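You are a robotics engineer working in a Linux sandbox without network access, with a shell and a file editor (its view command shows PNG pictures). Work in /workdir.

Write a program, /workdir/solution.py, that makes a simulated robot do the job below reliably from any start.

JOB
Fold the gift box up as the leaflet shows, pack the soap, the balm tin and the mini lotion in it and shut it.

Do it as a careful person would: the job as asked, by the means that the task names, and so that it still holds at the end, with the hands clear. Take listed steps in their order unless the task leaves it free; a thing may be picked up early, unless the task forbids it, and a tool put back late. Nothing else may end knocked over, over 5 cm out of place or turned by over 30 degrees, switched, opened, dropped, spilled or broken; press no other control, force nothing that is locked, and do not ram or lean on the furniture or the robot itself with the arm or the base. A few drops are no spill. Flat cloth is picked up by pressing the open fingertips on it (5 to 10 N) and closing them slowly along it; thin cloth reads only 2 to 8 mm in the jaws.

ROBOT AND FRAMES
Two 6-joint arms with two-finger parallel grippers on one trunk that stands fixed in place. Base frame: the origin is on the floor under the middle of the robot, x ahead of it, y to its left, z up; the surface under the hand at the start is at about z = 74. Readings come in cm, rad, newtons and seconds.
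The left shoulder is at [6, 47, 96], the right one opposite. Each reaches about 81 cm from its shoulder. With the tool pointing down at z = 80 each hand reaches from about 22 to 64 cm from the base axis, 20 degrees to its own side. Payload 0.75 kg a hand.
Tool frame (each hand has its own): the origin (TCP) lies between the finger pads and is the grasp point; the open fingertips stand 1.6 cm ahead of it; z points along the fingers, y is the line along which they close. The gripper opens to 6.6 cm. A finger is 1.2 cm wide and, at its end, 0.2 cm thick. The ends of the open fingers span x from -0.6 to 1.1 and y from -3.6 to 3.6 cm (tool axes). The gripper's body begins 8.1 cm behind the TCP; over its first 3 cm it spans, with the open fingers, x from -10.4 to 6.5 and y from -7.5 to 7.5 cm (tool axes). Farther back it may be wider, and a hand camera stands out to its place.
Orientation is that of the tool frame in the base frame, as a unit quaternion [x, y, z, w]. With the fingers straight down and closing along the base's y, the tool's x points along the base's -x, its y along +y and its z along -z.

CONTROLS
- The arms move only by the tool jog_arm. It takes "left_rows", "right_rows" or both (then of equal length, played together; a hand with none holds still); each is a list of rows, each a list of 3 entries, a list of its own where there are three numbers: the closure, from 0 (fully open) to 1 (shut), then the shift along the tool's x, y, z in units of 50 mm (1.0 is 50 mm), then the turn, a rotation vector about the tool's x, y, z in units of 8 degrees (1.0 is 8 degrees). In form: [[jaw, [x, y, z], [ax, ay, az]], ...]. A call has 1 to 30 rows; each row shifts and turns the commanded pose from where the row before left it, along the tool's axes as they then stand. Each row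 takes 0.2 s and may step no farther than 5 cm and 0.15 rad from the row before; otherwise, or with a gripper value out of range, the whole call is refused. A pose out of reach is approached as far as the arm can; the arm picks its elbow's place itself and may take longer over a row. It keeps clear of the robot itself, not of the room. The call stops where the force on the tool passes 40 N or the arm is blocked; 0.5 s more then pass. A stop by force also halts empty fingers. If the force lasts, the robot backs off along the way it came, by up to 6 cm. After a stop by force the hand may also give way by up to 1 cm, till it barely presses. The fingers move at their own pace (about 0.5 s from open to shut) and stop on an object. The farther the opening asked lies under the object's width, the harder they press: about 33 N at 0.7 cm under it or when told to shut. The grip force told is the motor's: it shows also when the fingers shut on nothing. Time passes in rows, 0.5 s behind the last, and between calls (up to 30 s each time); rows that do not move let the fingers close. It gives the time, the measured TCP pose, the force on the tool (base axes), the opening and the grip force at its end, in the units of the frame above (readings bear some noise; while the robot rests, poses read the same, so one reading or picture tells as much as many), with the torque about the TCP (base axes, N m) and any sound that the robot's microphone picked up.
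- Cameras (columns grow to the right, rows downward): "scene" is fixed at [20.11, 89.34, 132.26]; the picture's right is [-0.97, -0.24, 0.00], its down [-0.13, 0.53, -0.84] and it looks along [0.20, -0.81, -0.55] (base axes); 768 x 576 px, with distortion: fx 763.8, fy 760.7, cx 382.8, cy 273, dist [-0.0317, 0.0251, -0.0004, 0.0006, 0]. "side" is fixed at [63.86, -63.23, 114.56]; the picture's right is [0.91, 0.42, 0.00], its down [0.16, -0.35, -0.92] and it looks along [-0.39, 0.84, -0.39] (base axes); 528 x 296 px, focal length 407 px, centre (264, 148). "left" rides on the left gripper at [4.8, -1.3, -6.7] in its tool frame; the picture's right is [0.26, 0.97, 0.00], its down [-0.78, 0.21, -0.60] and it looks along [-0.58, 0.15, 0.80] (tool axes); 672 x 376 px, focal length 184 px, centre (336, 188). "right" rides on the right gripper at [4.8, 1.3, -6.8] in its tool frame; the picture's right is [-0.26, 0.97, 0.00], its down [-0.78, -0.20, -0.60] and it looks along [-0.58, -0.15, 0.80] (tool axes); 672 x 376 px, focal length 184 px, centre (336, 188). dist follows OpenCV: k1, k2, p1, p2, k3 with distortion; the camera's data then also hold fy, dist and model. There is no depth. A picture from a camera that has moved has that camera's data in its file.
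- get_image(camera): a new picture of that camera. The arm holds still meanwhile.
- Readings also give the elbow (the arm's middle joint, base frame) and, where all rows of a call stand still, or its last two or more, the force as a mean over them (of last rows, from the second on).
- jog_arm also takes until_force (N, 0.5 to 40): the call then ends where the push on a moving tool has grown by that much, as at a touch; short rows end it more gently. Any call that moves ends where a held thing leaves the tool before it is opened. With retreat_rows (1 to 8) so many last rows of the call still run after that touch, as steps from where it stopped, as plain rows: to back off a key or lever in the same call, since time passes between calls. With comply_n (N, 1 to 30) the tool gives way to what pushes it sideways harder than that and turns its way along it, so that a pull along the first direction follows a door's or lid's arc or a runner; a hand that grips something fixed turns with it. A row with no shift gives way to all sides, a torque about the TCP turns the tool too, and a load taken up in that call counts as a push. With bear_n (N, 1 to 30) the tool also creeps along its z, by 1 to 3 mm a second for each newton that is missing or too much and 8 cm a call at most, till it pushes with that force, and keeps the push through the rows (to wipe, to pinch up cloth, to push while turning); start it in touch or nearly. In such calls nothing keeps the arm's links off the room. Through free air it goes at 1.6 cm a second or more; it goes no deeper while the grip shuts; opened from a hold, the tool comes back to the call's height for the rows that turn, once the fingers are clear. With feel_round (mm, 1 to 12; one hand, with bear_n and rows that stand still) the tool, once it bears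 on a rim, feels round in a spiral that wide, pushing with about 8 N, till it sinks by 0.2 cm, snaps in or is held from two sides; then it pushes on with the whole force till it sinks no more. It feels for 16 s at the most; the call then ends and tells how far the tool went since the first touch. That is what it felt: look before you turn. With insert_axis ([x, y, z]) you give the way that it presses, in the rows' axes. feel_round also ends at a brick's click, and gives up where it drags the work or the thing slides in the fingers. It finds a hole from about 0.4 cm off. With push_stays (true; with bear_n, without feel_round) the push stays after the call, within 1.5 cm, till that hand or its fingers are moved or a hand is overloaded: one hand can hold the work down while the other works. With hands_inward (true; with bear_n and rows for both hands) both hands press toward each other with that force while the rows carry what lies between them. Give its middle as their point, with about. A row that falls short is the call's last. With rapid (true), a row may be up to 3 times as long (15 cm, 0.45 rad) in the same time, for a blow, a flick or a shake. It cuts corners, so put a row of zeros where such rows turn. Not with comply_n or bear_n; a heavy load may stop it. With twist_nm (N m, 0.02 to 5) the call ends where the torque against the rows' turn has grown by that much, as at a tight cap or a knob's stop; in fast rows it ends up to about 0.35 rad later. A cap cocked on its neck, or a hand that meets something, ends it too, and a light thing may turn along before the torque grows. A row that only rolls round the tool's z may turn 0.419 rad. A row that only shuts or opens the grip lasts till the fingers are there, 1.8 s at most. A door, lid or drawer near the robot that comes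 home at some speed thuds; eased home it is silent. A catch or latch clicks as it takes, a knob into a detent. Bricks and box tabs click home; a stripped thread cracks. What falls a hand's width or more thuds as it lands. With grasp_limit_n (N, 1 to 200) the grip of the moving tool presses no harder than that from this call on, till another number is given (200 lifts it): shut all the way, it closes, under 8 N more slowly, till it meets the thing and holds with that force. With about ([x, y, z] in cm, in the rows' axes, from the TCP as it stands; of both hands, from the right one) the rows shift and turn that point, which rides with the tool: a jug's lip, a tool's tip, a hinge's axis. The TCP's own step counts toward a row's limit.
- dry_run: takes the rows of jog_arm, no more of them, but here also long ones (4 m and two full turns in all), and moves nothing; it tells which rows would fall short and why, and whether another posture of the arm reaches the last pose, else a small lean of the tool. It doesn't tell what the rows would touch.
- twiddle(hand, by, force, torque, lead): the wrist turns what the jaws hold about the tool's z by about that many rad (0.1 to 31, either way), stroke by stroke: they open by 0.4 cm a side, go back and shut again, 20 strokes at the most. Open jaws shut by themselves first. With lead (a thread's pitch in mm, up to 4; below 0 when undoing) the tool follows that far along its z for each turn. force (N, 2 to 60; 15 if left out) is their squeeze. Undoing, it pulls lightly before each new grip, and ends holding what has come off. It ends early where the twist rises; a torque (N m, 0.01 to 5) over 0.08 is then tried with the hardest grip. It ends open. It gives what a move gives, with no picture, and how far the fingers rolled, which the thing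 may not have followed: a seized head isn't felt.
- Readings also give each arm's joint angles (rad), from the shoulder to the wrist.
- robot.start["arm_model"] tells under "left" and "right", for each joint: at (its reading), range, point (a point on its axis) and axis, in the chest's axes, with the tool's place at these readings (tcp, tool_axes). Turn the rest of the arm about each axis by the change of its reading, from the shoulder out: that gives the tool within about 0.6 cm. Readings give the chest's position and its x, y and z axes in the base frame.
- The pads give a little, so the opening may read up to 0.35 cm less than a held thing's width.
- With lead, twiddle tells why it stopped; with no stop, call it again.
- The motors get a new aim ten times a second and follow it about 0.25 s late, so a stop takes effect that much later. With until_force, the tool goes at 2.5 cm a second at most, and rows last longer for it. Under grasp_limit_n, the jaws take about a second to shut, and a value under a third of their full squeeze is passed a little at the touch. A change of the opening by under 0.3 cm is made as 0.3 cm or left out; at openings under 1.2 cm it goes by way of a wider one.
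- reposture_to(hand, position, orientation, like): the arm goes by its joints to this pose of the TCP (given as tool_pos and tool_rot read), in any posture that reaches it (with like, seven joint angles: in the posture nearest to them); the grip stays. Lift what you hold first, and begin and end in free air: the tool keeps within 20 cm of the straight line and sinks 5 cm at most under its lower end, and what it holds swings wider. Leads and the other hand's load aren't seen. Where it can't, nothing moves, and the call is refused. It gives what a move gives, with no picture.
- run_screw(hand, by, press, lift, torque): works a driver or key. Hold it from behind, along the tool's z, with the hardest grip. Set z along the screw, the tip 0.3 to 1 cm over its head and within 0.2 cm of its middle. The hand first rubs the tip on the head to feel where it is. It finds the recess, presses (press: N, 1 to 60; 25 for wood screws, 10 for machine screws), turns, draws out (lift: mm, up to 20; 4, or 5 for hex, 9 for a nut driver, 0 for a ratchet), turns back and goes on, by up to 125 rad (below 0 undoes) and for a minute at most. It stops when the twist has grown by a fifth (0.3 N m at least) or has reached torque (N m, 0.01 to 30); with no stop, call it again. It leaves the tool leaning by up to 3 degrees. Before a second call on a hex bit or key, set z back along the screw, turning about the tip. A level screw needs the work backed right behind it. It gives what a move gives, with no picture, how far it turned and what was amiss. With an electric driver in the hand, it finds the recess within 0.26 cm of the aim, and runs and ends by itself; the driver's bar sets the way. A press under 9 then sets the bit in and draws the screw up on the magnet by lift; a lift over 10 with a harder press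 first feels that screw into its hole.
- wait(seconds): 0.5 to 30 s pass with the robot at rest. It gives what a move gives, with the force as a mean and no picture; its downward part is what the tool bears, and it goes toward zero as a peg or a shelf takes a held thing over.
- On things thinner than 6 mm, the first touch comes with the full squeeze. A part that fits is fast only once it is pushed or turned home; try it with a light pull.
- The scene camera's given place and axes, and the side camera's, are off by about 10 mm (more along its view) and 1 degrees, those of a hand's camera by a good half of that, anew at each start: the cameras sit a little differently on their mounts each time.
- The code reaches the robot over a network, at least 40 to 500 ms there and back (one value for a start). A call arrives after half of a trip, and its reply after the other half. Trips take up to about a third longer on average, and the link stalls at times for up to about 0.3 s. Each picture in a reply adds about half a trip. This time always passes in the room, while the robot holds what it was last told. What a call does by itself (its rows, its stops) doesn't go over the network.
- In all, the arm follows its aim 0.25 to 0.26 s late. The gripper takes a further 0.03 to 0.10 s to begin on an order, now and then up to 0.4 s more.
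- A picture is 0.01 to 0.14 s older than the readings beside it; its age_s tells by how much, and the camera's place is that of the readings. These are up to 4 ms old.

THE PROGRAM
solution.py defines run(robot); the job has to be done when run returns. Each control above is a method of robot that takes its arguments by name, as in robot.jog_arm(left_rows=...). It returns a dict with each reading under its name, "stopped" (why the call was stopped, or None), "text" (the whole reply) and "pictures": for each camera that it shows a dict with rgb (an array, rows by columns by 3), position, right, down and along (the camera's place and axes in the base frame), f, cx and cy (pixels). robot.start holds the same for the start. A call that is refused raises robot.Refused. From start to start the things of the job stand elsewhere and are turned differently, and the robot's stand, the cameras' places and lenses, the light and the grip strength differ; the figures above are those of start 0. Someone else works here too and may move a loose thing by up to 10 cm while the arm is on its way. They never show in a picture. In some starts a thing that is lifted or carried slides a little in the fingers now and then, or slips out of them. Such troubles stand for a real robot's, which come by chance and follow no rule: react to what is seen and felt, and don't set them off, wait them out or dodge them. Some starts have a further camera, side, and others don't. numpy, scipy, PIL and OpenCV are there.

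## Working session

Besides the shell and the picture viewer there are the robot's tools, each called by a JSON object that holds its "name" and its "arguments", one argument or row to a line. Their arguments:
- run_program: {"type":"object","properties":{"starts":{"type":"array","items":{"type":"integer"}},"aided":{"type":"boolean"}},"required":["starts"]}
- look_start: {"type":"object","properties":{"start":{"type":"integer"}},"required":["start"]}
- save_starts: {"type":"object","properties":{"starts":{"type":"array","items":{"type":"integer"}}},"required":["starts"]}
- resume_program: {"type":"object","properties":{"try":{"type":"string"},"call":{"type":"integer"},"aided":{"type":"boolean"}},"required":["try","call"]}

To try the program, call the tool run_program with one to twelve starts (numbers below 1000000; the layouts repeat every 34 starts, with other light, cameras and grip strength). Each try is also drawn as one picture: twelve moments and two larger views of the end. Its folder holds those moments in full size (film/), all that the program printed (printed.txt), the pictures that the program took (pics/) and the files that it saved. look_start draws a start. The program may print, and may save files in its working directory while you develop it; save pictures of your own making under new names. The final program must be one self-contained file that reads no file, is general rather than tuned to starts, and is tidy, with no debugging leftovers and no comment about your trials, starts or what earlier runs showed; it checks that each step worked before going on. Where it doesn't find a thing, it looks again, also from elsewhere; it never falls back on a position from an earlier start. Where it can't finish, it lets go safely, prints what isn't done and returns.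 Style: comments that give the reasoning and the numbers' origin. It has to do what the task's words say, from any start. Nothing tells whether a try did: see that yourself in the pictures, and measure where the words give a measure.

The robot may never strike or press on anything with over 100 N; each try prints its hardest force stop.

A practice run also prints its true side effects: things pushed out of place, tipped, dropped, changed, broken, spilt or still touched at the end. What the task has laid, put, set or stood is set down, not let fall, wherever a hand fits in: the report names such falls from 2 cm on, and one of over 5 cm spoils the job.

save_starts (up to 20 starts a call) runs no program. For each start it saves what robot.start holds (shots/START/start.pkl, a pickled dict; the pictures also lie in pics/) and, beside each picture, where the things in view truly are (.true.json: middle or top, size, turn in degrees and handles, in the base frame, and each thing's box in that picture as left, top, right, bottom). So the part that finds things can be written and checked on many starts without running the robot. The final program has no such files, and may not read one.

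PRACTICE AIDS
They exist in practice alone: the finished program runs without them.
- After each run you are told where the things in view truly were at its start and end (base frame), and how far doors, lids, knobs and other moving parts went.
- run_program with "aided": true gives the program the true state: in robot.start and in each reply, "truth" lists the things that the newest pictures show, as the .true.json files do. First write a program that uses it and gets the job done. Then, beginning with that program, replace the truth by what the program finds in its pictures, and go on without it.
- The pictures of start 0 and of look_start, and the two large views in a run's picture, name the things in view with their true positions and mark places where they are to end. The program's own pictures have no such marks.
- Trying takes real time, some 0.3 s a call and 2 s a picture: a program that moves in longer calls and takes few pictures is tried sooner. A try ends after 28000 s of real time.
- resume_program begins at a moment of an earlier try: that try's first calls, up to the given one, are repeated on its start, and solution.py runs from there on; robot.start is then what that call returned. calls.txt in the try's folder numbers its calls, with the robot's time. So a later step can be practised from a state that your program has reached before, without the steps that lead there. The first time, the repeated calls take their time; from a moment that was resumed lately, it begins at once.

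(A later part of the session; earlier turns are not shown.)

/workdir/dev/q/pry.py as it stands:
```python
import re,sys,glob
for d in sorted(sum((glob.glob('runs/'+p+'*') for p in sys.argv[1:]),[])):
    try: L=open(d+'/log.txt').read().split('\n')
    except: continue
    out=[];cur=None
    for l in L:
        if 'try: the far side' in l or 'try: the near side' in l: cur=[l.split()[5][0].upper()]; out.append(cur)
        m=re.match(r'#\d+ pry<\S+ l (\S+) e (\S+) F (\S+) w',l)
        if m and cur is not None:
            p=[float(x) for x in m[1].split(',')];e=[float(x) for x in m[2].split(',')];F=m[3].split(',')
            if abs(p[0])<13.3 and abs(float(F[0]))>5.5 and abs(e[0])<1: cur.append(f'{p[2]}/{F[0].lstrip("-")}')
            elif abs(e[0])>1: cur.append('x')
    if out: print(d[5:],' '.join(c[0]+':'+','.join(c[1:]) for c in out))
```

```bash
cd /workdir; P=$(basename $(dev/L) | cut -c1-3); python3 dev/q/pry.py $P; dev/sum $P
```

```text
088_start200 F:1.6/20 N:x N:0.9/12,1.2/12
088_start204 F:1.1/22,1.7/21 F:1.4/17,1.7/14 N:x N:1.2/9
088_start207 F:1.3/19,1.9/19 N:0.5/11,1.6/13
088_start210 F:1.2/22,1.7/21 N:1.2/13,1.5/13,1.6/13
088_start211 F:1.3/19,1.8/18 N:1.3/12,1.6/11
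088_start212 F:0.9/21,1.5/20,1.7/20 N:1.4/11,1.6/12
088_start213 F:1.2/17,1.7/18 N:x N:1.0/9,1.2/9,1.2/9 N:0.8/10,1.3/11
088_start214 F:1.6/18 N:1.3/12,1.6/12
088_start215 F:1.4/19,1.8/19 N:x N:1.1/11,x N:1.0/10 N:1.3/14,1.9/13
088_start216 F:1.4/18,1.6/20 N:x N:1.1/12,1.3/14
## runs/088_start200
-- #51 t=76 try: the blank does not slide into reach
-- #91 t=155 try: the near side does not stay folded
#107 LOOK Sl!SLSL at 41.9,19.4,4.6 ns=66 
#207 LOOK s!LSLSL at 42.1,12.9,4.3 bw=44 
#211 LOOK SLs!LSL at 42.8,13.0,14.9 fw=90 wt=80 iw=100 bw=44 l=-3 f=8 fs=89 ffe=90 fbe=87 ns=89 nfe=90 nbe=87 OFF f+7
#283 lift_to<carry l -4.8,-9.3,6.9 e -1.6,-8.0,-0.0 F 0,-1,- BUMPED stopped in row 7 (left hand): the held thing left the tool; the commanded pose is n
#425 LOOK SLSLSL at 39.0,17.0,14.3 bw=83 l=91 OFF bw-4
FINISHED t=862 -0.2,0.1,-0.3 bw=87 fbe=90 ffe=90? fs=89 gw=88 f=87 fw=90? iw=99? l=92 nbe=90 nfe=90? ns=89 nw=88 wt=80
## runs/088_start204
#46 drag<act2 l -11.1,8.5,0.2 e -11.1,-3.5,-0.0 F 3,-1,3 w0. BUMPED stopped in row 4 (left hand): the force on the tool passed its limit at 40 N (the r
#56 LOOK s!LSLSL at 38.2,20.7,42.3  
-- #56 t=93 try: the blank does not slide into reach
-- #65 t=112 try: the blank does not slide into reach
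-- #93 t=153 try: the far side does not stay folded
#122 LOOK SLSl!Sl! at 40.2,21.8,9.8 ns=2 
-- #122 t=221 try: the near side does not stay folded
#130 LOOK Sl!Sl!Sl! at 40.2,21.9,9.7 ns=5 
#137 LOOK Sl!SLSL at 40.4,21.9,9.4 ns=70 
#142 LOOK Sl!SLSL at 40.5,21.8,8.7 ns=85 OFF nfe+6
#237 LOOK SLSLSL at 41.7,13.1,5.0 bw=41 OFF f+5
#426 LOOK SLSLSL at 39.7,16.6,13.6 bw=83 l=91 OFF bw-4
FINISHED t=922 -0.0,0.1,-0.6 bw=87 fbe=90 ffe=90? fs=89 gw=88 f=87 fw=90? iw=99? l=93 nbe=90 nfe=90? ns=89 nw=88 wt=80
## runs/088_start207
-- #49 t=78 try: the blank does not slide into reach
#79 LOOK Sl!SLSL at 41.1,22.1,4.7 fs=69 
#93 LOOK Sl!Sl!Sl! at 42.5,21.7,1.0 ns=9 
#100 LOOK Sl!SLSL at 42.8,21.6,0.4 ns=69 
#105 LOOK Sl!SLSL at 42.9,21.5,-0.1 ns=84 OFF nfe+5
#114 LOOK SLSLSL at 41.1,21.4,3.3 fs=84 ffe=-6 fbe=-6 ns=84 nfe=4 OFF nfe+5
#207 LOOK s!LSLSL at 41.6,13.3,4.9 bw=45 
#233 LOOK SLSLSL at 43.7,12.2,14.4 nw=90 OFF l+8 f-10
#252 LOOK s!LSLSL at 39.0,16.7,13.5 fw=90 wt=80 iw=100 bw=41 l=3 f=56 fs=89 ffe=90 fbe=85 gw=85 ns=89 nfe=90 nbe=87 nw=88 
#394 LOOK SLSLSL at 39.2,16.7,13.1 bw=86 l=88 OFF l-6 fbe-6
FINISHED t=833 -0.0,0.2,0.9 bw=88 fbe=91 ffe=90? fs=90 gw=88 f=86 fw=90? iw=99? l=94 nbe=91 nfe=90? ns=90 nw=88 wt=80
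## runs/088_start210
-- #49 t=81 try: the blank does not slide into reach
-- #58 t=93 try: the blank does not slide into reach
#87 LOOK Sl!SLSL at 41.1,19.7,3.3 fs=65 
#109 LOOK Sl!SLSL at 41.5,19.7,3.4 ns=68 
#209 LOOK SLSLSL at 41.9,12.9,4.3 bw=39 OFF bw-5 f+6
#213 LOOK SLSLSL at 43.0,12.9,15.0 fw=90 wt=80 iw=100 bw=43 f=26 fs=89 ffe=90 fbe=88 ns=89 nfe=90 nbe=87 OFF f+25
#223 LOOK SLSLSl! at 43.1,12.8,14.3 gw=87 OFF f+61
#235 LOOK SLSLSl! at 43.1,12.9,14.5 nw=88 OFF f+90
#240 LOOK SLSLSL at 39.6,17.1,14.7 fw=91 wt=80 iw=100 bw=46 l=-15 f=67 fs=89 ffe=90 fbe=88 gw=85 ns=89 nfe=90 nbe=87 nw=90 OFF bw+7 l-15 f+77
#362 LOOK SLSLSL at 39.8,16.8,14.4 fw=91 wt=80 iw=100 bw=50 l=-21 f=14 fs=89 ffe=90 fbe=88 gw=85 ns=89 nfe=90 nbe=87 nw=90 OFF bw+10 l-20 f+24
#384 LOOK s!l!SLSL at 40.1,16.8,18.7 bw=49 l=55 OFF f+86
-- #384 t=852 try: the lid is not shut
#391 lower_lid<act2 l 0.9,3.3,12.0 e 0.9,0.4,3.8 F -0,1,2 r  BUMPED stopped in row 20 (left hand): the force on the tool passed its limit at 40 N (the 
#401 LOOK SLSLSL at 41.0,16.6,14.9 bw=52 l=53 OFF f+64
-- #401 t=891 try: the lid is not shut
#408 lower_lid<act2 l 0.9,3.5,12.1 e 0.9,0.6,3.9 F 0,1,3 r 0 BUMPED stopped in row 20 (left hand): the force on the tool passed its limit at 40 N (the 
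#418 LOOK SLSLSL at 41.8,16.6,12.2 bw=51 l=53 OFF f+64 nw+5
-- #418 t=930 try: the lid is not shut
#425 lower_lid<act2 l 1.1,3.6,11.9 e 1.1,0.8,3.7 F -1,1,2 r  BUMPED stopped in row 20 (left hand): the force on the tool passed its limit at 40 N (the 
#435 LOOK SLSLSL at 42.7,16.5,8.9 bw=51 l=53 OFF f+64 nw+6
STOPPED shut Stuck('the lid is not shut') ['run:2146', 'shut:2021', '_repeat:2113', 'repeat:1052']
## runs/088_start211
-- #49 t=73 try: the blank does not slide into reach
#98 LOOK Sl!SLSL at 41.0,19.6,7.5 ns=72 
#103 LOOK Sl!SLSL at 41.1,19.6,7.0 ns=85 
#116 LOOK SLSLSL at 41.2,19.8,7.1 fbe=88 OFF nfe+12
#125 LOOK SLSLSL at 41.2,19.9,7.1 nbe=88 OFF nfe+12
#417 LOOK SLSLSL at 39.0,17.3,14.7 bw=82 l=90 OFF bw-5
FINISHED t=834 -0.0,0.4,-0.7 bw=87 fbe=89 ffe=90? fs=90 gw=88 f=86 fw=90? iw=99? l=94 nbe=89 nfe=90? ns=90 nw=88 wt=80
## runs/088_start212
#104 LOOK Sl!SLSL at 41.7,21.4,4.9 ns=70 
#109 LOOK Sl!SLSL at 41.9,21.4,4.6 ns=86 
#204 LOOK s!LSLSL at 41.8,13.4,4.1 bw=43 
#218 LOOK SLSLSL at 43.3,12.7,13.9 gw=88 OFF f+5
#391 LOOK SLSLSL at 39.7,16.1,13.7 bw=82 l=92 OFF wt-11 iw+12 bw-5
FINISHED t=884 -0.1,0.2,0.3 bw=87 fbe=89 ffe=90? fs=90 gw=88 f=86 fw=89? iw=88? l=94 nbe=89 nfe=90? ns=90 nw=88 wt=91
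## runs/088_start213
-- #49 t=70 try: the blank does not slide into reach
-- #58 t=80 try: the blank does not slide into reach
-- #67 t=90 try: the blank does not slide into reach
-- #108 t=171 try: the near side does not stay folded
-- #125 t=191 try: the near side does not stay folded
#141 LOOK Sl!SLSL at 44.3,21.1,-0.8 ns=53 
#146 LOOK Sl!SLSL at 44.3,21.0,-1.4 ns=90 OFF nfe+13 nbe+11
#155 LOOK SLSLSL at 41.4,21.5,3.0 fs=84 ffe=-9 fbe=-9 ns=87 nfe=4 OFF nfe+13 nbe+11
#168 LOOK SLSLSL at 41.4,21.4,2.9 fbe=89 OFF nfe+13 nbe+11
#177 LOOK SLSLSL at 41.5,21.5,2.4 nbe=87 OFF nfe+13
#186 LOOK SLSLSl! at 41.5,21.5,2.3 nfe=88 OFF ns-4
#249 LOOK s!LSLSL at 41.8,13.0,5.2 bw=44 
FINISHED t=841 -0.2,0.2,-0.5 bw=90 fbe=90 ffe=90? fs=89 gw=88 f=90 fw=90? iw=99? l=91 nbe=90 nfe=90? ns=89 nw=88 wt=80
## runs/088_start214
-- #49 t=74 try: the blank does not slide into reach
#99 LOOK Sl!SLSL at 40.6,22.4,3.4 ns=71 
#104 LOOK Sl!SLSL at 40.8,22.4,2.9 ns=85 
#183 LOOK SLSLSL at 38.7,12.7,14.0 iw=100 fw=91 OFF wt+7 iw-6
-- #183 t=400 try: the front wall does not lock
#214 LOOK SLSLSL at 42.3,13.3,4.6 bw=39 OFF bw-6 f+7
#403 LOOK SLSLSL at 39.3,17.3,15.3 bw=86 l=89 OFF l-5
FINISHED t=835 -0.1,0.1,-0.3 bw=88 fbe=91 ffe=90? fs=90 gw=88 f=86 fw=90? iw=99? l=93 nbe=91 nfe=90? ns=90 nw=88 wt=80
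## runs/088_start215
-- #49 t=77 try: the blank does not slide into reach
-- #58 t=87 try: the blank does not slide into reach
-- #100 t=172 try: the near side does not stay folded
-- #109 t=182 try: the near side does not stay folded
-- #117 t=192 try: the near side does not stay folded
#126 LOOK Sl!Sl!Sl! at 41.7,19.8,2.7 ns=9 
#133 LOOK Sl!SLSL at 41.8,19.8,2.3 ns=71 
#138 LOOK Sl!SLSL at 42.0,19.8,1.8 ns=85 
#223 LOOK SLSLSL at 41.7,13.0,4.8 fw=90 wt=80 iw=100 bw=-5 l=4 fs=89 ffe=90 fbe=86 ns=89 nfe=90 nbe=86 OFF bw-5
#233 LOOK s!LSLSL at 41.8,13.1,4.4 bw=44 
FINISHED t=852 -0.1,-0.1,0.3 bw=87 fbe=90 ffe=90? fs=89 gw=88 f=87 fw=90? iw=99? l=93 nbe=90 nfe=90? ns=89 nw=88 wt=80
## runs/088_start216
-- #84 t=186 try: the near side does not stay folded
#100 LOOK Sl!SLSL at 41.6,20.6,-0.3 ns=69 
#105 LOOK Sl!SLSL at 41.9,20.5,-0.8 ns=86 OFF nfe+8 nbe+12
#119 LOOK SLSLSL at 41.8,20.6,-0.6 fbe=88 OFF nfe+7 nbe+6
#128 LOOK SLSLSL at 41.7,20.5,-0.5 nbe=87 OFF nfe+7
FINISHED t=961 -0.0,-0.1,0.6 bw=88 fbe=90 ffe=90? fs=89 gw=88 f=88 fw=89? iw=96? l=92 nbe=90 nfe=90? ns=89 nw=88 wt=83
```

```bash
cd /workdir; wc -l src/*; cat src/1_base.py
```

```text
   232 src/1_base.py
   491 src/2_vision.py
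   310 src/3_moving.py
   529 src/4_folding.py
   478 src/5_job.py
  2040 total
"""Fold the gift box as its leaflet shows, pack the soap, the tin and the lotion, and shut the lid.

Units are cm, N and degrees; joint angles are in rad. Most moves are given in the box frame: origin on the table
under the middle of the box's floor, X along the front wall away from the robot, Y toward the lid, Z up.

Three facts shape the work:
- The hands are read some degrees off, so both arms are first calibrated against the blank's known outline.
- A crease gives elastically for about 12 degrees and then keeps only 0.55 to 0.6 of the angle it was held at,
  so whatever is to stand square is bent to about 145 degrees and held there for a while.
- The card is light and slides, so one hand holds it while the other folds.
"""
import contextlib
import itertools
import math

import cv2
import numpy as np
from scipy.ndimage import uniform_filter
from scipy.spatial import ConvexHull
from scipy.spatial.transform import Rotation

TABLE = 74.0            # height of the table, from the task
BOARD = TABLE + 0.8     # top of the board that the goods lie on
EX, EY, EZ = np.eye(3)


class Stuck(Exception):
    """A step can't be done."""


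class Bumped(Exception):
    """A move was cut short: by force, by a slip, or at the end of an arm's reach."""


# ---------------------------------------------------------------------------------------------- geometry

def V(*numbers):
    return np.array(numbers, float)


def norm(v):
    return float(np.linalg.norm(v))


def unit(v):
    return np.asarray(v, float) / norm(v)


def cosd(angle):
    return math.cos(math.radians(angle))


def sind(angle):
    return math.sin(math.radians(angle))


def between(low, high):
    """Angles to try for a crease: close enough together for the edge fit to take over."""
    return range(low, high + 1, 4)


def turn(rotvec):
    return cv2.Rodrigues(np.asarray(rotvec, float))[0]


def rot(axis, angle):
    return turn(unit(axis) * math.radians(angle))


def rz(angle):
    return rot(EZ, angle)


def frame(z, x):
    """The tool orientation whose fingers point along z and whose x lies nearest to the given one."""
    z = unit(z)
    x = unit(x - z * (x @ z))
    return np.column_stack([x, np.cross(z, x), z])


def lean(toward_x, toward_y, x=-EY):
    """Fingers down, the wrist leaning by these angles. By default the jaws close along X."""
    return frame(-V(math.tan(math.radians(toward_x)), math.tan(math.radians(toward_y)), 1), x)


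DOWN = frame(-EZ, -EX)      # fingers straight down, jaws along Y
TIP = V(0.25, 0, 1.6)       # middle of the fingertips' edge in the tool frame, from the task
OPEN = 6.6                  # the widest opening


def lowest_tip(R, side=None, opening=0.0):
    """The lower corner of a leaning fingertip, which is 1.2 wide: of the finger on the given side, if open."""
    y = 0 if side is None else np.sign(R[:, 1] @ side) * opening / 2
    return V(TIP[0] + 0.6 * np.clip(-5 * R[2, 0], -1, 1), y, TIP[2])


# -------------------------------------------------------------------------------------------- kinematics
# Lengths and axes are those of robot.start["arm_model"]; of the seven joints that are read, the third is fixed.

SHOULDER = {'left': V(6, 47, 96), 'right': V(6, -47, 96)}
JOINT_SIGNS = {'left': V(-1, 1, 1, -1, 1, -1), 'right': np.ones(6)}
UPPER_ARM, ELBOW_SKEW = math.hypot(30, 6), math.atan2(6, 30)
FOREARM, HAND = 30.0, 19.98
FLANGE = V([0, 0, 1], [0, 1, 0], [-1, 0, 0])


def joints(hand, reply):
    return V(*reply[hand + '_joint angles'])[[0, 1, 3, 4, 5, 6]] * JOINT_SIGNS[hand]


def forward(hand, q):
    """The TCP's place and orientation, and its Jacobian (shift over turn)."""
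    shoulder = turn(EZ * q[0])
    elbow = SHOULDER[hand] + shoulder @ V(math.sin(q[1] + ELBOW_SKEW), 0, math.cos(q[1] + ELBOW_SKEW)) * UPPER_ARM
    fore = shoulder @ turn(EY * (q[1] + q[2] - math.pi / 2))
    wrist = elbow + FOREARM * fore[:, 0]
    rolled = fore @ turn(EX * q[3])
    bent = rolled @ turn(EY * q[4])
    R = bent @ turn(EX * q[5]) @ FLANGE
    p = wrist + HAND * R[:, 2]
    axes = V(EZ, shoulder[:, 1], shoulder[:, 1], fore[:, 0], rolled[:, 1], bent[:, 0])
    points = V(SHOULDER[hand], SHOULDER[hand], elbow, wrist, wrist, wrist)
    return p, R, np.c_[np.cross(axes, p - points), axes].T


def inverse(hand, p, R):
    """The joints for a TCP pose, elbow up and wrist bent down; None if it is out of reach."""
    wrist = p - HAND * R[:, 2] - SHOULDER[hand]
    d = norm(wrist)
    if d > UPPER_ARM + FOREARM - 1e-3:
        return None
    q0 = math.atan2(wrist[1], wrist[0])
    q1 = math.acos(wrist[2] / d) - math.acos((UPPER_ARM**2 + d * d - FOREARM**2) / (2 * UPPER_ARM * d)) - ELBOW_SKEW
    q2 = math.pi - math.acos((UPPER_ARM**2 + FOREARM**2 - d * d) / (2 * UPPER_ARM * FOREARM)) + ELBOW_SKEW
    M = (turn(EZ * q0) @ turn(EY * (q1 + q2 - math.pi / 2))).T @ R @ FLANGE.T
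    return V(q0, q1, q2, math.atan2(M[1, 0], -M[2, 0]), math.acos(np.clip(M[0, 0], -1, 1)),
             math.atan2(M[0, 1], M[0, 2]))


# ---------------------------------------------------------------------------------------------- the card
# Measured on the flat blank, in the box frame. The ears hang on the side walls, the wings and the flap on the lid.

CARD = 0.27                         # thickness
HALF_X, HALF_Y = 8.65, 6.9          # the floor's creases
SIDE, EAR_Y = 4.76, 6.57            # height of a side wall; where its ears hinge
FRONT, TOP = 4.82, 0.68             # height of the front wall; width of its top
BACK, LID, WING_X = 4.81, 12.79, 8.17   # height of the back wall; depth and half width of the lid
SIDES = {'far': 1, 'near': -1}      # the sign of X


def cut_blank():
    """Per panel: its parent, a point of its crease, the axis that it folds up about, and its outline."""
    def both(points):
        return points + [(-x, y) for x, y in points[::-1]]

    panels = {
        'floor': (None, None, None, both([(HALF_X, -HALF_Y), (HALF_X, HALF_Y)])),
        'front_wall': ('floor', -EY * HALF_Y, -EX, both([(8.6, -6.9), (8.6, -11.72)])),
        'wall_top': ('front_wall', -EY * 11.72, -EX, both([(8.4, -11.72), (8.4, -12.4)])),
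        'inner_wall': ('wall_top', -EY * 12.4, -EX, both([(8.35, -12.4), (8.05, -16.9)])),
        'back_wall': ('floor', EY * HALF_Y, EX, both([(8.5, 6.9), (8.5, 11.71)])),
        'lid': ('back_wall', EY * 11.71, EX, both([(WING_X, 11.71), (WING_X, 24.5)])),
        'flap': ('lid', EY * 24.5, EX, both([(7.66, 24.5), (6.46, 28.34)]))}
    for end, s in SIDES.items():
        for name, parent, point, axis, outline in (
                ('side', 'floor', EX * s * HALF_X, -EY * s,
                 [(8.65, -6.57), (13.41, -6.57), (13.41, 6.57), (8.65, 6.57)]),
                ('front_ear', end + '_side', -EY * EAR_Y, -EX,
                 [(8.88, -6.57), (13.2, -6.57), (13.2, -10.7), (12.25, -12.45), (8.88, -12.45)]),
                ('back_ear', end + '_side', EY * EAR_Y, EX,
                 [(8.88, 6.57), (13.2, 6.57), (13.2, 10.2), (12.2, 12.05), (8.88, 12.05)]),
                ('wing', 'lid', EX * s * WING_X, -EY * s,
                 [(8.17, 12.36), (9.3, 12.7), (10.2, 13.55), (11.17, 14.88), (12.1, 16.7), (12.1, 22.27),
                  (8.17, 23.65)])):
            panels[f'{end}_{name}'] = (parent, point, axis, [(s * x, y) for x, y in outline])
    return {name: (*hinge, np.c_[outline, np.zeros(len(outline))]) for name, (*hinge, outline) in panels.items()}


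PANELS = cut_blank()
CREASES = list(PANELS)[1:]


def hangs_on(panel, crease):
    return panel is not None and (panel == crease or hangs_on(PANELS[panel][0], crease))


def edges_of(outline):
    """Start, end and outward normal of each edge of a convex outline."""
    for a, b in zip(outline, np.roll(outline, -1, 0)):
        out = np.cross(unit(b - a), EZ)
        yield a, b, out * np.sign(out @ (a - outline.mean(0)))


FENCES = [V(*[(*out, out @ a) for a, _, out in edges_of(outline)]) for *_, outline in PANELS.values()]


def within(k, points):
    """Which of these points of the flat blank lie on panel k."""
    return (points @ FENCES[k][:, :3].T < FENCES[k][:, 3]).all(1)


def sample_rims():
    """A point every 0.45 cm round each panel: its panel, its place, the edge's direction and outward normal."""
    rows = [(k, *(a + (b - a) * u), *unit(b - a), *out)
            for k, (*_, outline) in enumerate(PANELS.values()) for a, b, out in edges_of(outline)
            for n in [int(norm(b - a) / 0.45)] for u in (np.arange(n) + 0.5) / n]
    rows = V(*rows)
    return rows[:, 0].astype(int), rows[:, 1:4], rows[:, 4:7], rows[:, 7:]


OWNER, RIM, ALONG, OUTWARD = sample_rims()
IS_CUT = ~np.any([within(k, RIM + 0.03 * OUTWARD) for k in range(len(PANELS))], 0)     # else it is a crease
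MOVES_WITH = np.array([[hangs_on(panel, crease) for crease in CREASES] for panel in PANELS])[OWNER]


def fold_up(origin, B, angles):
    """Per panel the rotation and shift that take the flat blank's middle plane into the base frame."""
    poses = {'floor': (B, origin + B[:, 2] * CARD / 2)}
    for name, angle in zip(CREASES, angles):
        parent, point, axis, _ = PANELS[name]
        R, t = poses[parent]
        Q = rot(axis, angle)
        poses[name] = (R @ Q, t + R @ (point - Q @ point))
    return poses


def slabs(poses):
    """The corners of both faces of each panel."""
    return [np.r_[PANELS[name][3] - EZ * CARD / 2, PANELS[name][3] + EZ * CARD / 2] @ R.T + t
            for name, (R, t) in poses.items()]
```

```bash
cd /workdir; cat src/2_vision.py
```

```text
# -------------------------------------------------------------------------------------------- seeing the card

def camera(picture):
    """A picture with its camera's place p, its axes R, and the colour measures that tell card from the rest."""
    u, _, v = np.linalg.svd(np.column_stack([picture['right'], picture['down'], picture['along']]))
    r, g, b = np.moveaxis(picture['rgb'].astype(np.float32), -1, 0)
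    # The card's redness is 0.3 or more in any light; table, board and cut edges stay under 0.15.
    return dict(picture, p=V(*picture['position']), R=u @ v, tone=np.dstack([r - g, (r - g) / (r + g + b + 12), g]))


def project(cam, points):
    d = (points - cam['p']) @ cam['R']
    z = np.maximum(d[..., 2], 0.3)
    x, y = d[..., 0] / z, d[..., 1] / z
    if 'dist' in cam:
        k1, k2, p1, p2, k3 = cam['dist']
        r = np.minimum(x * x + y * y, 1)
        g = 1 + k1 * r + k2 * r**2 + k3 * r**3
        x, y = x * g + 2 * p1 * x * y + p2 * (r + 2 * x * x), y * g + p1 * (r + 2 * y * y) + 2 * p2 * x * y
    return np.stack([cam['cx'] + cam['f'] * x, cam['cy'] + cam.get('fy', cam['f']) * y], -1)


def top_view(cam, image, centre, span, step):
    """The image as seen from straight above on the level plane through centre, and each cell's place."""
    ticks = np.arange(-int(span / step), int(span / step) + 1) * step
    x, y = np.meshgrid(ticks, ticks)
    cells = centre + np.dstack([x, y, 0 * x])
    return cv2.remap(image, project(cam, cells).astype(np.float32), None, cv2.INTER_LINEAR), cells


def is_red(tone):
    return tone[..., 1] > 0.2


def is_backdrop(tone):
    """Neither card nor the robot, which is dark and may hide card."""
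    return (tone[..., 1] < 0.12) & (tone[..., 2] > 45)


def is_table(tone):
    return (tone[..., 1] < -0.015) & (tone[..., 2] > 45)


def fill(mask, corners):
    cv2.fillConvexPoly(mask, cv2.convexHull((corners.clip(-8e3, 8e3) * 4).astype(np.int32)), 1, shift=2)


def silhouette(cam, poses):
    mask = np.zeros(cam['rgb'].shape[:2], np.uint8)
    for corners in slabs(poses):
        if ((corners - cam['p']) @ cam['R'][:, 2]).min() < 1:       # keep what lies before the lens
            corners = np.linspace(corners, np.roll(corners, -1, 0), 12).reshape(-1, 3)
            corners = corners[(corners - cam['p']) @ cam['R'][:, 2] > 1]
        if len(corners) > 2:
            fill(mask, project(cam, corners))
    return mask


def unhidden(cam, poses, points):
    """Which points have no card before them; the last 0.4 cm are their own panel."""
    clear = np.ones(len(points), bool)
    for k, (R, t) in enumerate(poses.values()):
        eye = (cam['p'] - t) @ R
        rays = (points - cam['p']) @ R
        share = -eye[2] / (rays[:, 2] + 1e-9)
        before = (share > 0) & ((1 - share) * np.linalg.norm(rays, axis=1) > 0.4)
        clear &= ~(before & within(k, eye + rays * share[:, None]))
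    return clear


def expected_edges(cam, poses, clearance):
    """The rim points that should show: as the border of the red, or as a brown cut edge with red on both sides.

    Gives their indices, places, pixels, the outward normals in the picture, and which are of the second kind.
    """
    Rs, shifts = (V(*part)[OWNER] for part in zip(*poses.values()))
    rim, along, outward = (np.einsum('nij,nj->ni', Rs, v) for v in (RIM, ALONG, OUTWARD))
    points = rim + shifts
    uv = project(cam, points)
    normal = (project(cam, points + 0.05 * along) - uv)[:, ::-1] * (1, -1)
    normal /= np.linalg.norm(normal, axis=1, keepdims=True) + 1e-9

    def across(shift):
        return ((project(cam, points + shift) - uv) * normal).sum(1)

    normal *= np.sign(across(0.05 * outward))[:, None]
    face, to_eye = Rs[:, :, 2] * CARD / 2, cam['p'] - points
    half_width = across(face)
    mask = silhouette(cam, poses)
    size = np.array(mask.shape[::-1])

    def covered(pixels):
        at = np.rint(uv + normal * (np.abs(half_width) + abs(pixels))[:, None] * np.sign(pixels)).astype(int)
        return mask[tuple(at.clip(0, size - 1).T[::-1])] > 0

    in_view = (-to_eye @ cam['R'][:, 2] > 3) & (uv > 5).all(1) & (uv < size - 6).all(1)
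    border = in_view & ~(covered(2.2) | covered(4) | covered(max(4, clearance)))
    line = (in_view & IS_CUT & ((outward * to_eye).sum(1) > 0) & (np.abs(half_width) > 0.45)
            & covered(3) & covered(-3) & unhidden(cam, poses, points))
    # At a cut edge the red ends with the face that is in sight, at a crease with the outer one.
    side = np.where(IS_CUT, np.sign((face * to_eye).sum(1)), np.sign(half_width)) * border
    i = np.flatnonzero(border | line)
    points = (points + face * side[:, None])[i]
    return i, points, project(cam, points), normal[i], line[i]


def across_edges(cam, uv, normal, steps):
    """The picture's tone at these steps along each normal."""
    at = (uv[:, None] + steps[None, :, None] * normal[:, None]).astype(np.float32)
    return cv2.remap(cam['tone'], at, None, cv2.INTER_LINEAR, borderMode=cv2.BORDER_REPLICATE)


def find_edges(cam, uv, normal, line, reach):
    """Search the picture along each normal: how many pixels off the edge truly lies, and whether it was found."""
    steps = np.arange(-reach - 3, reach + 4.0)
    tone = across_edges(cam, uv, normal, steps)
    excess, red = tone[..., 0], tone[..., 1]
    step = (excess[:, 2:-4] - excess[:, 4:-2]) / 6 * (
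        is_red(tone[:, :-6]) & is_backdrop(tone[:, 6:]) & (red[:, 5:-1] < 0.14))
    dip = (np.minimum(red[:, :-6], red[:, 6:]) - red[:, 3:-3]) / 0.07 * (is_red(tone[:, :-6]) & is_red(tone[:, 6:]))
    strength = np.where(line[:, None], dip, step) * np.exp(-0.5 * (steps[3:-3] / reach) ** 2)
    best, row = strength.argmax(1), np.arange(len(uv))[:, None]
    window = best[:, None] + np.arange(7)
    excess, red = excess[row, window], red[row, window]
    fall = np.maximum(excess[:, :-1] - excess[:, 1:], 0)
    depth = np.maximum(red[:, [0, 6]].min(1, keepdims=True) - red, 0)
    fine = np.where(line, depth @ np.arange(-3, 4) / (depth.sum(1) + 1e-6),
                    fall @ np.arange(-2.5, 3) / (fall.sum(1) + 1e-6))
    return steps[best + 3] + fine, strength.max(1) > 1


def evidence(cam, poses):
    """How many of the expected edge points the picture bears out, and how many it belies with even red or table."""
    _, _, uv, normal, line = expected_edges(cam, poses, 3)
    if not len(uv):
        return 0, 0
    found, tone = find_edges(cam, uv, normal, line, 3)[1], across_edges(cam, uv, normal, np.arange(-3, 4.0))
    return found.sum(), (~found & (is_red(tone).all(1) | is_table(tone).all(1))).sum()


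class World:
    """A Kalman estimate of all that the pictures tell, as one vector x with covariance P.

    Per arm: 6 joint offsets, a shift, and 6 errors of the camera's mount. Then the scene camera's 6 errors, the
    box (place, tilt, heading), the angles of the 14 creases, and 6 errors of the present picture alone.
    """
    AT = {'left': 0, 'right': 15, 'scene': 30}
    BOX, FOLD, OWN = 36, 42, 56
    NEAR, WIDE = (14, 9, 6, 4, 3, 2), (50, 36, 24, 16, 10, 6, 4, 3, 2)      # pixels searched, round by round

    def __init__(self, start):
        self.mount = {}
        for hand in SHOULDER:
            cam = camera(start['pictures'][hand])
            p, R, _ = forward(hand, joints(hand, start))
            self.mount[hand] = (cam['p'] - p) @ R, R.T @ cam['R']
        self.forget()

    def forget(self):
        # Spreads as the task gives them: a hand is 2 to 6 degrees off, the scene camera 1 cm and 1 degree, a
        # hand's camera half of that.
        arm = np.r_[np.radians([1.5, 1.2, 1.5, 3.5, 2, 2.5]), 0.25, 0.25, 0.4, [0.45] * 3, [0.009] * 3]
        spread = np.r_[arm, arm, [1.2] * 3, [0.015] * 3, 3, 3, 0.02, 0.001, 0.001, 0.1, [0.1] * 14, [1] * 6]
        self.x, self.P = np.zeros(len(spread)), np.diag(spread**2)
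        self.put((42, 10, TABLE), 0)        # the middle of the reach, where the search begins
        self.calibrating = True

    def box(self, x=None):
        """The box frame's origin and axes."""
        b = (self.x if x is None else x)[self.BOX:self.FOLD]
        return b[:3].copy(), turn((b[3], b[4], 0)) @ turn(EZ * b[5])

    @property
    def yaw(self):
        return math.degrees(self.x[self.BOX + 5])

    def poses(self, x):
        return fold_up(*self.box(x), x[self.FOLD:self.OWN])

    def angle(self, crease):
        return self.x[self.FOLD + CREASES.index(crease)]

    def doubt(self, first, spreads):
        for i, spread in enumerate(spreads, first):
            self.P[i, :] = self.P[:, i] = 0
            self.P[i, i] = spread**2

    def folded(self, crease, angle, spread):
        self.x[self.FOLD + CREASES.index(crease)] = angle
        self.doubt(self.FOLD + CREASES.index(crease), [spread])

    def put(self, origin, yaw, tilt=0):
        self.x[self.BOX:self.FOLD] = *origin, *np.radians([tilt * cosd(yaw), tilt * sind(yaw), yaw])

    def moved(self, cm, degrees, held=False):
        """A box in a pinch may stand 3 mm and 2 degrees off what is meant; a free one lies flat."""
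        if not held:
            self.put((*self.box()[0][:2], TABLE), self.yaw)
        self.doubt(self.BOX, (cm, cm, *((0.25, 0.03, 0.03) if held else (0.02, 0.001, 0.001)), math.radians(degrees)))

    def corrected(self, cam, x):
        """The camera where x puts it, and how its place and turn depend on x."""
        name = cam['name']
        i = self.AT[name]
        A = np.zeros((6, len(x)))
        A[:, self.OWN:] = np.eye(6)
        if name == 'scene':
            p, R = cam['told'][0] + x[i:i + 3], turn(x[i + 3:i + 6]) @ cam['told'][1]
            A[:, i:i + 6] = np.eye(6)
        else:
            tcp, tool, J = forward(name, cam['told'] + x[i:i + 6])
            offset, axes = self.mount[name]
            lever = tool @ (offset + x[i + 9:i + 12])
            p, R = tcp + x[i + 6:i + 9] + lever, tool @ turn(x[i + 12:i + 15]) @ axes
            J[:3] += np.cross(J[3:].T, lever).T
            A[:, i:i + 6], A[:3, i + 6:i + 9], A[:3, i + 9:i + 12], A[3:, i + 12:i + 15] = J, np.eye(3), tool, tool
        return dict(cam, p=p + x[self.OWN:self.OWN + 3], R=turn(x[self.OWN + 3:]) @ R), A

    def view(self, name, reply):
        cam = camera(reply['pictures'][name])
        told = cam['p'], cam['R']
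        if name != 'scene':         # a hand camera's place stands for the joint readings of that moment
            offset, axes = self.mount[name]
            tool = cam['R'] @ axes.T
            told = inverse(name, cam['p'] - tool @ offset, tool)
        self.x[self.OWN:] = 0
        return self.corrected(dict(cam, name=name, told=told), self.x)[0]

    def fit(self, cam, reaches=NEAR, rough=False):
        """Pull the model's edges onto the picture's. Nothing is changed unless they then agree."""
        self.x[self.OWN:] = 0
        self.doubt(self.OWN, np.repeat([0.07, 0.002], 3) * (0.3 if cam['name'] == 'scene' else 1))
        free = np.arange(0 if self.calibrating else self.BOX, len(self.x))
        prior, x = np.linalg.inv(self.P[np.ix_(free, free)]), self.x.copy()
        for reach in reaches:
            cam, A = self.corrected(cam, x)
            poses = self.poses(x)
            i, points, uv, normal, line = expected_edges(cam, poses, 0.6 * reach)
            if len(i) < 20:
                return False
            off, found = find_edges(cam, uv, normal, line, reach)
            found &= ~line | (reach < 10)       # thin lines are too alike for a wide search
            if found.sum() < 20:
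                return False
            i, points, uv, normal, off = (a[found] for a in (i, points, uv, normal, off))
            slope = np.stack([((project(cam, points + 0.01 * e) - uv) * normal).sum(1) / 0.01 for e in np.eye(3)], 1)
            J = -np.c_[slope, np.cross(points - cam['p'], slope)] @ A
            J[:, self.BOX:self.FOLD] = np.c_[slope, np.cross(points - self.box(x)[0], slope)]
            for k, crease in enumerate(CREASES):
                (R, t), (_, point, axis, _) = poses[crease], PANELS[crease]
                J[:, self.FOLD + k] = MOVES_WITH[i, k] * np.radians(np.cross(points - t - R @ point, slope) @ R @ axis)
            J, step, noise = J[:, free], np.zeros(len(free)), max(0.5, reach / 4)
            for _ in range(5):                  # least squares, with outliers weighted down
                weight = 1 / (1 + ((off - J @ step) / (1.5 * noise)) ** 2) / (2 * noise) ** 2
                H = J.T @ (J * weight[:, None]) + prior
                step = np.linalg.solve(H, J.T @ (weight * off) - prior @ (x - self.x)[free])
            x[free] += step
        agree = np.abs(off - J @ step) < 1
        borne_out, belied = evidence(self.corrected(cam, x)[0], self.poses(x))
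        least_share, most_belied = (0.45, 0.7) if rough else (0.6, 0.35)
        if agree.sum() < 40 or agree.mean() < least_share or belied > most_belied * borne_out:
            return False
        self.x = x
        self.P[np.ix_(free, free)] = np.linalg.inv(H)
        return True

    def misfit(self, cam, x):
        """A point for each edge point that is belied, and for each 0.5 square cm of red or table out of place.

        Those borne out count for less, since one edge of the picture may bear out several of the model.
        """
        poses, tone = self.poses(x), cam['tone']
        wrong = np.where(silhouette(cam, poses), is_table(tone), is_red(tone) & (tone[..., 0] > 12)).sum()
        borne_out, belied = evidence(cam, poses)
        return belied - 0.3 * borne_out + wrong * (norm(self.box()[0] - cam['p']) / cam['f']) ** 2 / 0.5

    def sweep(self, cams, creases, choices):
        """Set a crease, or several that go together, to the choice of angles that explains the pictures best."""
        creases, x = np.atleast_1d(creases), self.x.copy()
        k = [self.FOLD + CREASES.index(crease) for crease in creases]
        costs = [sum(self.misfit(cam, x) for cam in cams) + 0.05 * norm(x[k] - self.x[k]) for x[k] in choices]
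        for crease, angle in zip(creases, np.atleast_1d(choices[np.argmin(costs)])):
            self.folded(crease, angle, 4)

    def explain(self, cams, doubts, wide):
        """Fit the model to all pictures, with the doubtful creases looked for over their spans.

        Rough rounds come first: a crease is judged well only once the box itself is in place.
        """
        x, P = self.x.copy(), self.P.copy()
        for rough, sought in ((True, {}), (True, doubts), (False, doubts)):
            self.P, fitted = P.copy(), False
            for creases, choices in sought.items():
                self.sweep(cams, creases, choices)
            for cam in cams:
                fitted |= self.fit(cam, self.WIDE[1:] if wide and not fitted else self.NEAR, rough)
            wide &= not fitted
        if not fitted:
            self.x, self.P = x, P
        return fitted

    def find_box(self, cam, span, swing):
        """Slide and turn the card's outline over the red on the table, this far from where it is thought to be."""
        step, middle = 0.5, V(*self.box()[0][:2], TABLE + CARD)
        tone, cells = top_view(cam, cam['tone'], middle, span + 30, step)
        votes = is_red(tone).astype(np.float32) - is_backdrop(tone)
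        x, best = self.x.copy(), (0.4, None, None)      # 0.4: the least share of the outline that has to show
        for yaw in self.yaw + np.arange(-swing, swing, 3):
            x[self.BOX + 5] = math.radians(yaw)
            shape = np.zeros((161, 161), np.uint8)
            for corners in slabs(self.poses(x)):
                rays = corners - cam['p']
                shadow = cam['p'] + rays * (middle[2] - cam['p'][2]) / rays[:, 2:]
                fill(shape, (shadow - middle)[:, :2] / step + 80)
            kernel = (2.0 * shape - cv2.dilate(shape, np.ones((7, 7)))) / shape.sum()
            score = cv2.filter2D(votes, -1, kernel, borderType=cv2.BORDER_CONSTANT)
            score[np.abs(cells - middle).max(-1) > span] = 0
            if score.max() > best[0]:
                best = score.max(), cells.reshape(-1, 3)[score.argmax()], yaw
        if best[1] is not None:
            self.put(*best[1:])
            self.moved(3, 6)
        return best[1] is not None


# ------------------------------------------------------------------------------------------- seeing the goods
# Per thing: length, width and height, and a drawing of its top as layers (from, to, width, colour) along its
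# length. A layer without width is a disc.

GOODS = {
    'soap': ((7.5, 4.8, 2.2), [(-3.65, 3.65, 4.6, (178, 142, 150)), (-2.75, 2.75, 3.35, (207, 199, 175))]),
    'tin': ((4.9, 4.9, 2.0), [(0, 2.35, 0, (150, 152, 135)), (0, 1.87, 0, (58, 86, 65))]),
    'lotion': ((10.1, 3.8, 2.2), [(-4.95, 3, 3.6, (195, 120, 62)), (3, 5, 3.4, (214, 202, 177)),
                                  (-3.85, 2.3, 2.7, (216, 206, 182)), (-0.8, 0, 1.4, (217, 168, 120))])}
SYMMETRY = {'lotion': 360, 'tin': 1, 'soap': 180}       # degrees after which the top looks the same


def tints(rgb):
    """Brightness and two hues as logarithms, so that light and colour cast only add a constant."""
    r, g, b = np.moveaxis(np.log(rgb.astype(np.float32) + 12), -1, 0)
    return np.dstack([(r + g + b) / 3, 2 * (r - g), 2 * (b - g)])


def drawing(name, yaw, step):
    """The top's tints, slightly blurred as a camera shows them, and weights that cover the top alone."""
    size, layers = GOODS[name]
    n = int(0.56 * size[0] / step)
    x, y = np.meshgrid(*[np.arange(-3 * n - 1, 3 * n + 2) * step / 3] * 2)
    u, v = x * cosd(yaw) + y * sind(yaw), y * cosd(yaw) - x * sind(yaw)
    rgba = np.zeros((*x.shape, 4), np.float32)
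    for a, b, width, colour in layers:
        rgba[(u > a) & (u < b) & (abs(v) < width / 2) if width else np.hypot(u, v) < b] = (*colour, 1)
    rgba = cv2.resize(rgba, (2 * n + 1, 2 * n + 1), interpolation=cv2.INTER_AREA)
    soft, top = cv2.GaussianBlur(rgba, (0, 0), 0.14 / step), (rgba[..., 3] > 0.6).astype(np.float32)
    return tints(soft[..., :3] / np.maximum(soft[..., 3:], 0.01)), top / top.sum()


def match(cam, name, centre, span, step, yaws):
    """The best correlation of the drawing with the picture, less tolls for the wrong hue and for what is hidden.

    Gives the score, the place and the yaw. What is nearly black is a finger, or lies outside the picture.
    """
    blur = 0.08 * cam['f'] / norm(centre - cam['p'])        # the drawings leave out print finer than 2 mm
    rgb, cells = top_view(cam, cv2.GaussianBlur(cam['rgb'], (0, 0), blur), centre, span + 6, step)
    shown = cv2.erode((rgb.max(2) > 42).astype(np.float32), np.ones((2 * int(0.3 / step) + 1,) * 2))
    seen, best = np.moveaxis(tints(rgb), -1, 0) * shown, (-9, centre, 0)
    for yaw in yaws:
        drawn, weights = drawing(name, yaw, step)
        drawn = np.moveaxis(drawn, -1, 0)
        share = np.maximum(cv2.filter2D(shown, -1, weights), 0.01)

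        def mean(image, pattern=1):
            return cv2.filter2D(image, -1, weights * pattern) / share

        level, due = V(*map(mean, seen)), V(*(mean(shown, tint) for tint in drawn))
        contrast = np.maximum(mean((seen**2).sum(0)) - (level**2).sum(0), 0)
        own = np.maximum(mean(shown, (drawn**2).sum(0)) - (due**2).sum(0), 1e-3)
        shared = sum(map(mean, seen, drawn)) - (level * due).sum(0)
        score = shared / np.sqrt(own * (contrast + 0.05 * own)) - 0.4 * ((level - due)[1:] ** 2).sum(0)
        score -= 0.5 * (1 - share)
        score[(np.abs(cells - centre).max(-1) > span) | (share < 0.6)] = -9
        if score.max() > best[0]:
            best = score.max(), cells.reshape(-1, 3)[score.argmax()], yaw
    return best


def find_good(cam, name, around, span, least=0.55):
    """The point under a thing's middle and its heading, if it lies within span of a point at that height; else None.

    A top in full view scores about 0.8, one in the hand's shadow 0.5 or more, anything else under 0.5.
    """
    height = EZ * GOODS[name][0][2]
    _, top, yaw = match(cam, name, around + height, span, 0.3, range(0, SYMMETRY[name], 10))
    score, top, yaw = match(cam, name, top, 0.6, 0.1, yaw + np.arange(-7.5, 8, 1.5))
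    return (top - height, yaw) if score > least else None


def find_lying(cam, name, around, span):
    """The same for a thing that may lie on the board, the table or the box's floor: the colour round it tells."""
    found = (find_good(cam, name, V(*around[:2], BOARD), span) or find_good(cam, name, V(*around[:2], TABLE), span))
    if found:
        (length, width, _), (under, yaw) = GOODS[name][0], found
        tone, cells = top_view(cam, cam['tone'], V(*under[:2], TABLE), 8, 0.25)
        gap = (np.abs((cells - under) @ rz(yaw))[..., :2] - (length / 2, width / 2)).max(-1)
        tone = tone[(gap > 0.5) & (gap < 2)]
        red, table, other = is_red(tone).sum(), is_table(tone).sum(), is_backdrop(tone).sum()
        z = TABLE + CARD if red > other else TABLE if table > 0.55 * other else BOARD
        found = find_good(cam, name, V(*under[:2], z), 2) or found
    return found


# A thing that has slipped out of the hand may lie on any face, or aslant. It is then known by its colours alone.
BACKDROPS = V((112, 131, 111), (170, 145, 105), (150, 50, 42))      # table, board and card in the drawings' light
ROUNDNESS = {'soap': (12, 12), 'tin': (2, 12), 'lotion': (6, 5)}    # of outline and edge: 2 is round, more is square


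def skin(name):
    """A thing as a rounded block, in small facets: their middles, and their normals times their areas."""
    half, (plan, edge) = V(*GOODS[name][0]) / 2, ROUNDNESS[name]
    ticks = np.linspace(-1, 1, 7)
    points = V(*(p for p in itertools.product(ticks, ticks, ticks[::2]) if np.abs(p).max() == 1))
    size = np.linalg.norm(np.c_[np.linalg.norm(points[:, :2], plan, axis=1), points[:, 2]], edge, axis=1)
    hull = ConvexHull(points / size[:, None] * half)
    a, b, c = hull.points[hull.simplices.T]
    return (a + b + c) / 3, hull.equations[:, :3] * np.linalg.norm(np.cross(b - a, c - a), axis=1)[:, None] / 2


def others_in_view(cams, name, around):
    """Points round each of the other things that lie label up near by."""
    for other in GOODS.keys() - {name}:
        if found := next(filter(None, (find_lying(cam, other, around, 15) for cam in cams[::2])), None):
            yield found[0] + EZ * GOODS[other][0][2] / 2 + 1.12 * skin(other)[0] @ rz(found[1]).T


def votes(cam, name, poses, others, points):
    """What a picture says of each point: 1 for the thing's hues, less than 0 for others, 0 if it may be hidden."""
    backdrops, own = tints(BACKDROPS[None])[0], tints(V(*(layer[3] for layer in GOODS[name][1]))[None])[0]
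    seen, table = tints(cv2.GaussianBlur(cam['rgb'], (0, 0), 0.7)), is_table(cam['tone'])
    if table.sum() > 2000:      # the table's known colour takes out the light and the colour cast
        seen += backdrops[0] - np.median(seen[table], 0)
    seen[..., 1] = np.maximum(seen[..., 1], own[:, 1].min() if name == 'tin' else -9)       # a deeper green is green
    near, other = (np.min([np.linalg.norm((seen - tint)[..., 1:], axis=2) for tint in palette], 0)
                   for palette in (own, backdrops))
    other[cv2.erode(silhouette(cam, poses), np.ones((5, 5))) > 0] = 1       # before the card, little is mistaken
    # The tin mirrors what is round it, so a foreign hue tells less against it.
    vote = np.clip((np.minimum(other, 0.4) - near) / 0.1, -0.5 if name == 'tin' else -2, 1).astype(np.float32)
    redness = cam['tone'][..., 1]
    vote[(seen[..., 0] < backdrops[0, 0] - 0.6) & (redness > -0.08) & (redness < 0.2)] = 0      # the robot
    taken = np.zeros(vote.shape, np.uint8)
    for hull in others:
        fill(taken, project(cam, hull))
    _, patch, stats, _ = cv2.connectedComponentsWithStats((vote > 0).astype(np.uint8))
    too_wide = stats[:, cv2.CC_STAT_AREA] > (12 * cam['f'] / norm(points.mean((0, 1)) - cam['p'])) ** 2
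    vote[(vote > 0) & (too_wide[patch] | (taken > 0))] = 0      # the room's floor and the labels are much like the tin
    said = cv2.remap(vote, project(cam, points).astype(np.float32), None, cv2.INTER_LINEAR)
    return said * unhidden(cam, poses, points.reshape(-1, 3)).reshape(said.shape)


def find_body(cams, name, poses, around, span, level=False):
    """The pose in which a thing's outlines take in most votes: their mean, its middle, and its axes, longest first.

    The best of many random poses are varied ever more finely. If level, it lies flat at around's height.
    The mean is 0.55 to 0.95 where the thing is and under 0.35 elsewhere; for the tin, 0.25 to 0.85 and under 0.1.
    """
    (facets, normals), (length, _, height), step = skin(name), GOODS[name][0], 0.25
    ticks = np.arange(-span - length / 2, span + length / 2, step)
    heights = around[2] + np.arange(-0.5, 2.8, step) if level else TABLE + np.arange(-0.5, 11, step)
    cells = np.stack(np.meshgrid(around[0] + ticks, around[1] + ticks, heights, indexing='ij'), -1)
    others = [] if level else list(others_in_view(cams, name, around))
    said = np.stack([votes(cam, name, poses, others, cells.reshape(len(ticks), -1, 3)) for cam in cams], -1)
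    said = said.reshape(*cells.shape[:3], -1)
    said[[0, -1]] = said[:, [0, -1]] = said[:, :, [0, -1]] = -2
    said[cells[..., 0] > 58] = -2           # the leaflet's white is too like the labels' cream
    sights, rng = V(*(unit(cam['p'] - around) for cam in cams)), np.random.default_rng(0)
    shift, spin = (V(1, 1, 0), EZ) if level else np.ones((2, 3))
    likely = np.maximum(uniform_filter(said.mean(-1), 6), 0).ravel() ** 4 + 1e-12
    middles = cells.reshape(-1, 3)[rng.choice(len(likely), 4000, p=likely / likely.sum())]
    middles = middles * shift + (around + EZ * height / 2) * (1 - shift)
    axes = Rotation.from_rotvec(rng.normal(0, 1.5, middles.shape) * spin)
    for spread in 0.8 ** np.arange(14):
        Rs = axes.as_matrix()
        at = np.rint((middles[:, None] + facets @ Rs.swapaxes(1, 2) - cells[0, 0, 0]) / step).astype(int)
        areas = np.maximum(normals @ (sights @ Rs).swapaxes(1, 2), 0)
        scores = (said[tuple(np.moveaxis(at.clip(0, np.subtract(cells.shape[:3], 1)), -1, 0))] * areas).sum((1, 2))
        best = np.argsort(-scores + 1e3 * (middles[:, 2] > TABLE + 6.5))[:100]      # nothing holds it higher up
        body = scores[best[0]] / areas[best[0]].sum(), middles[best[0]], Rs[best[0]]
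        kin = np.repeat(best, 12)
        noise = rng.normal(0, spread, (2, len(kin), 3)) * (np.arange(len(kin)) % 12 > 0)[:, None]
        middles, axes = middles[kin] + 0.7 * shift * noise[0], Rotation.from_rotvec(0.3 * spin * noise[1]) * axes[kin]
    return body
```

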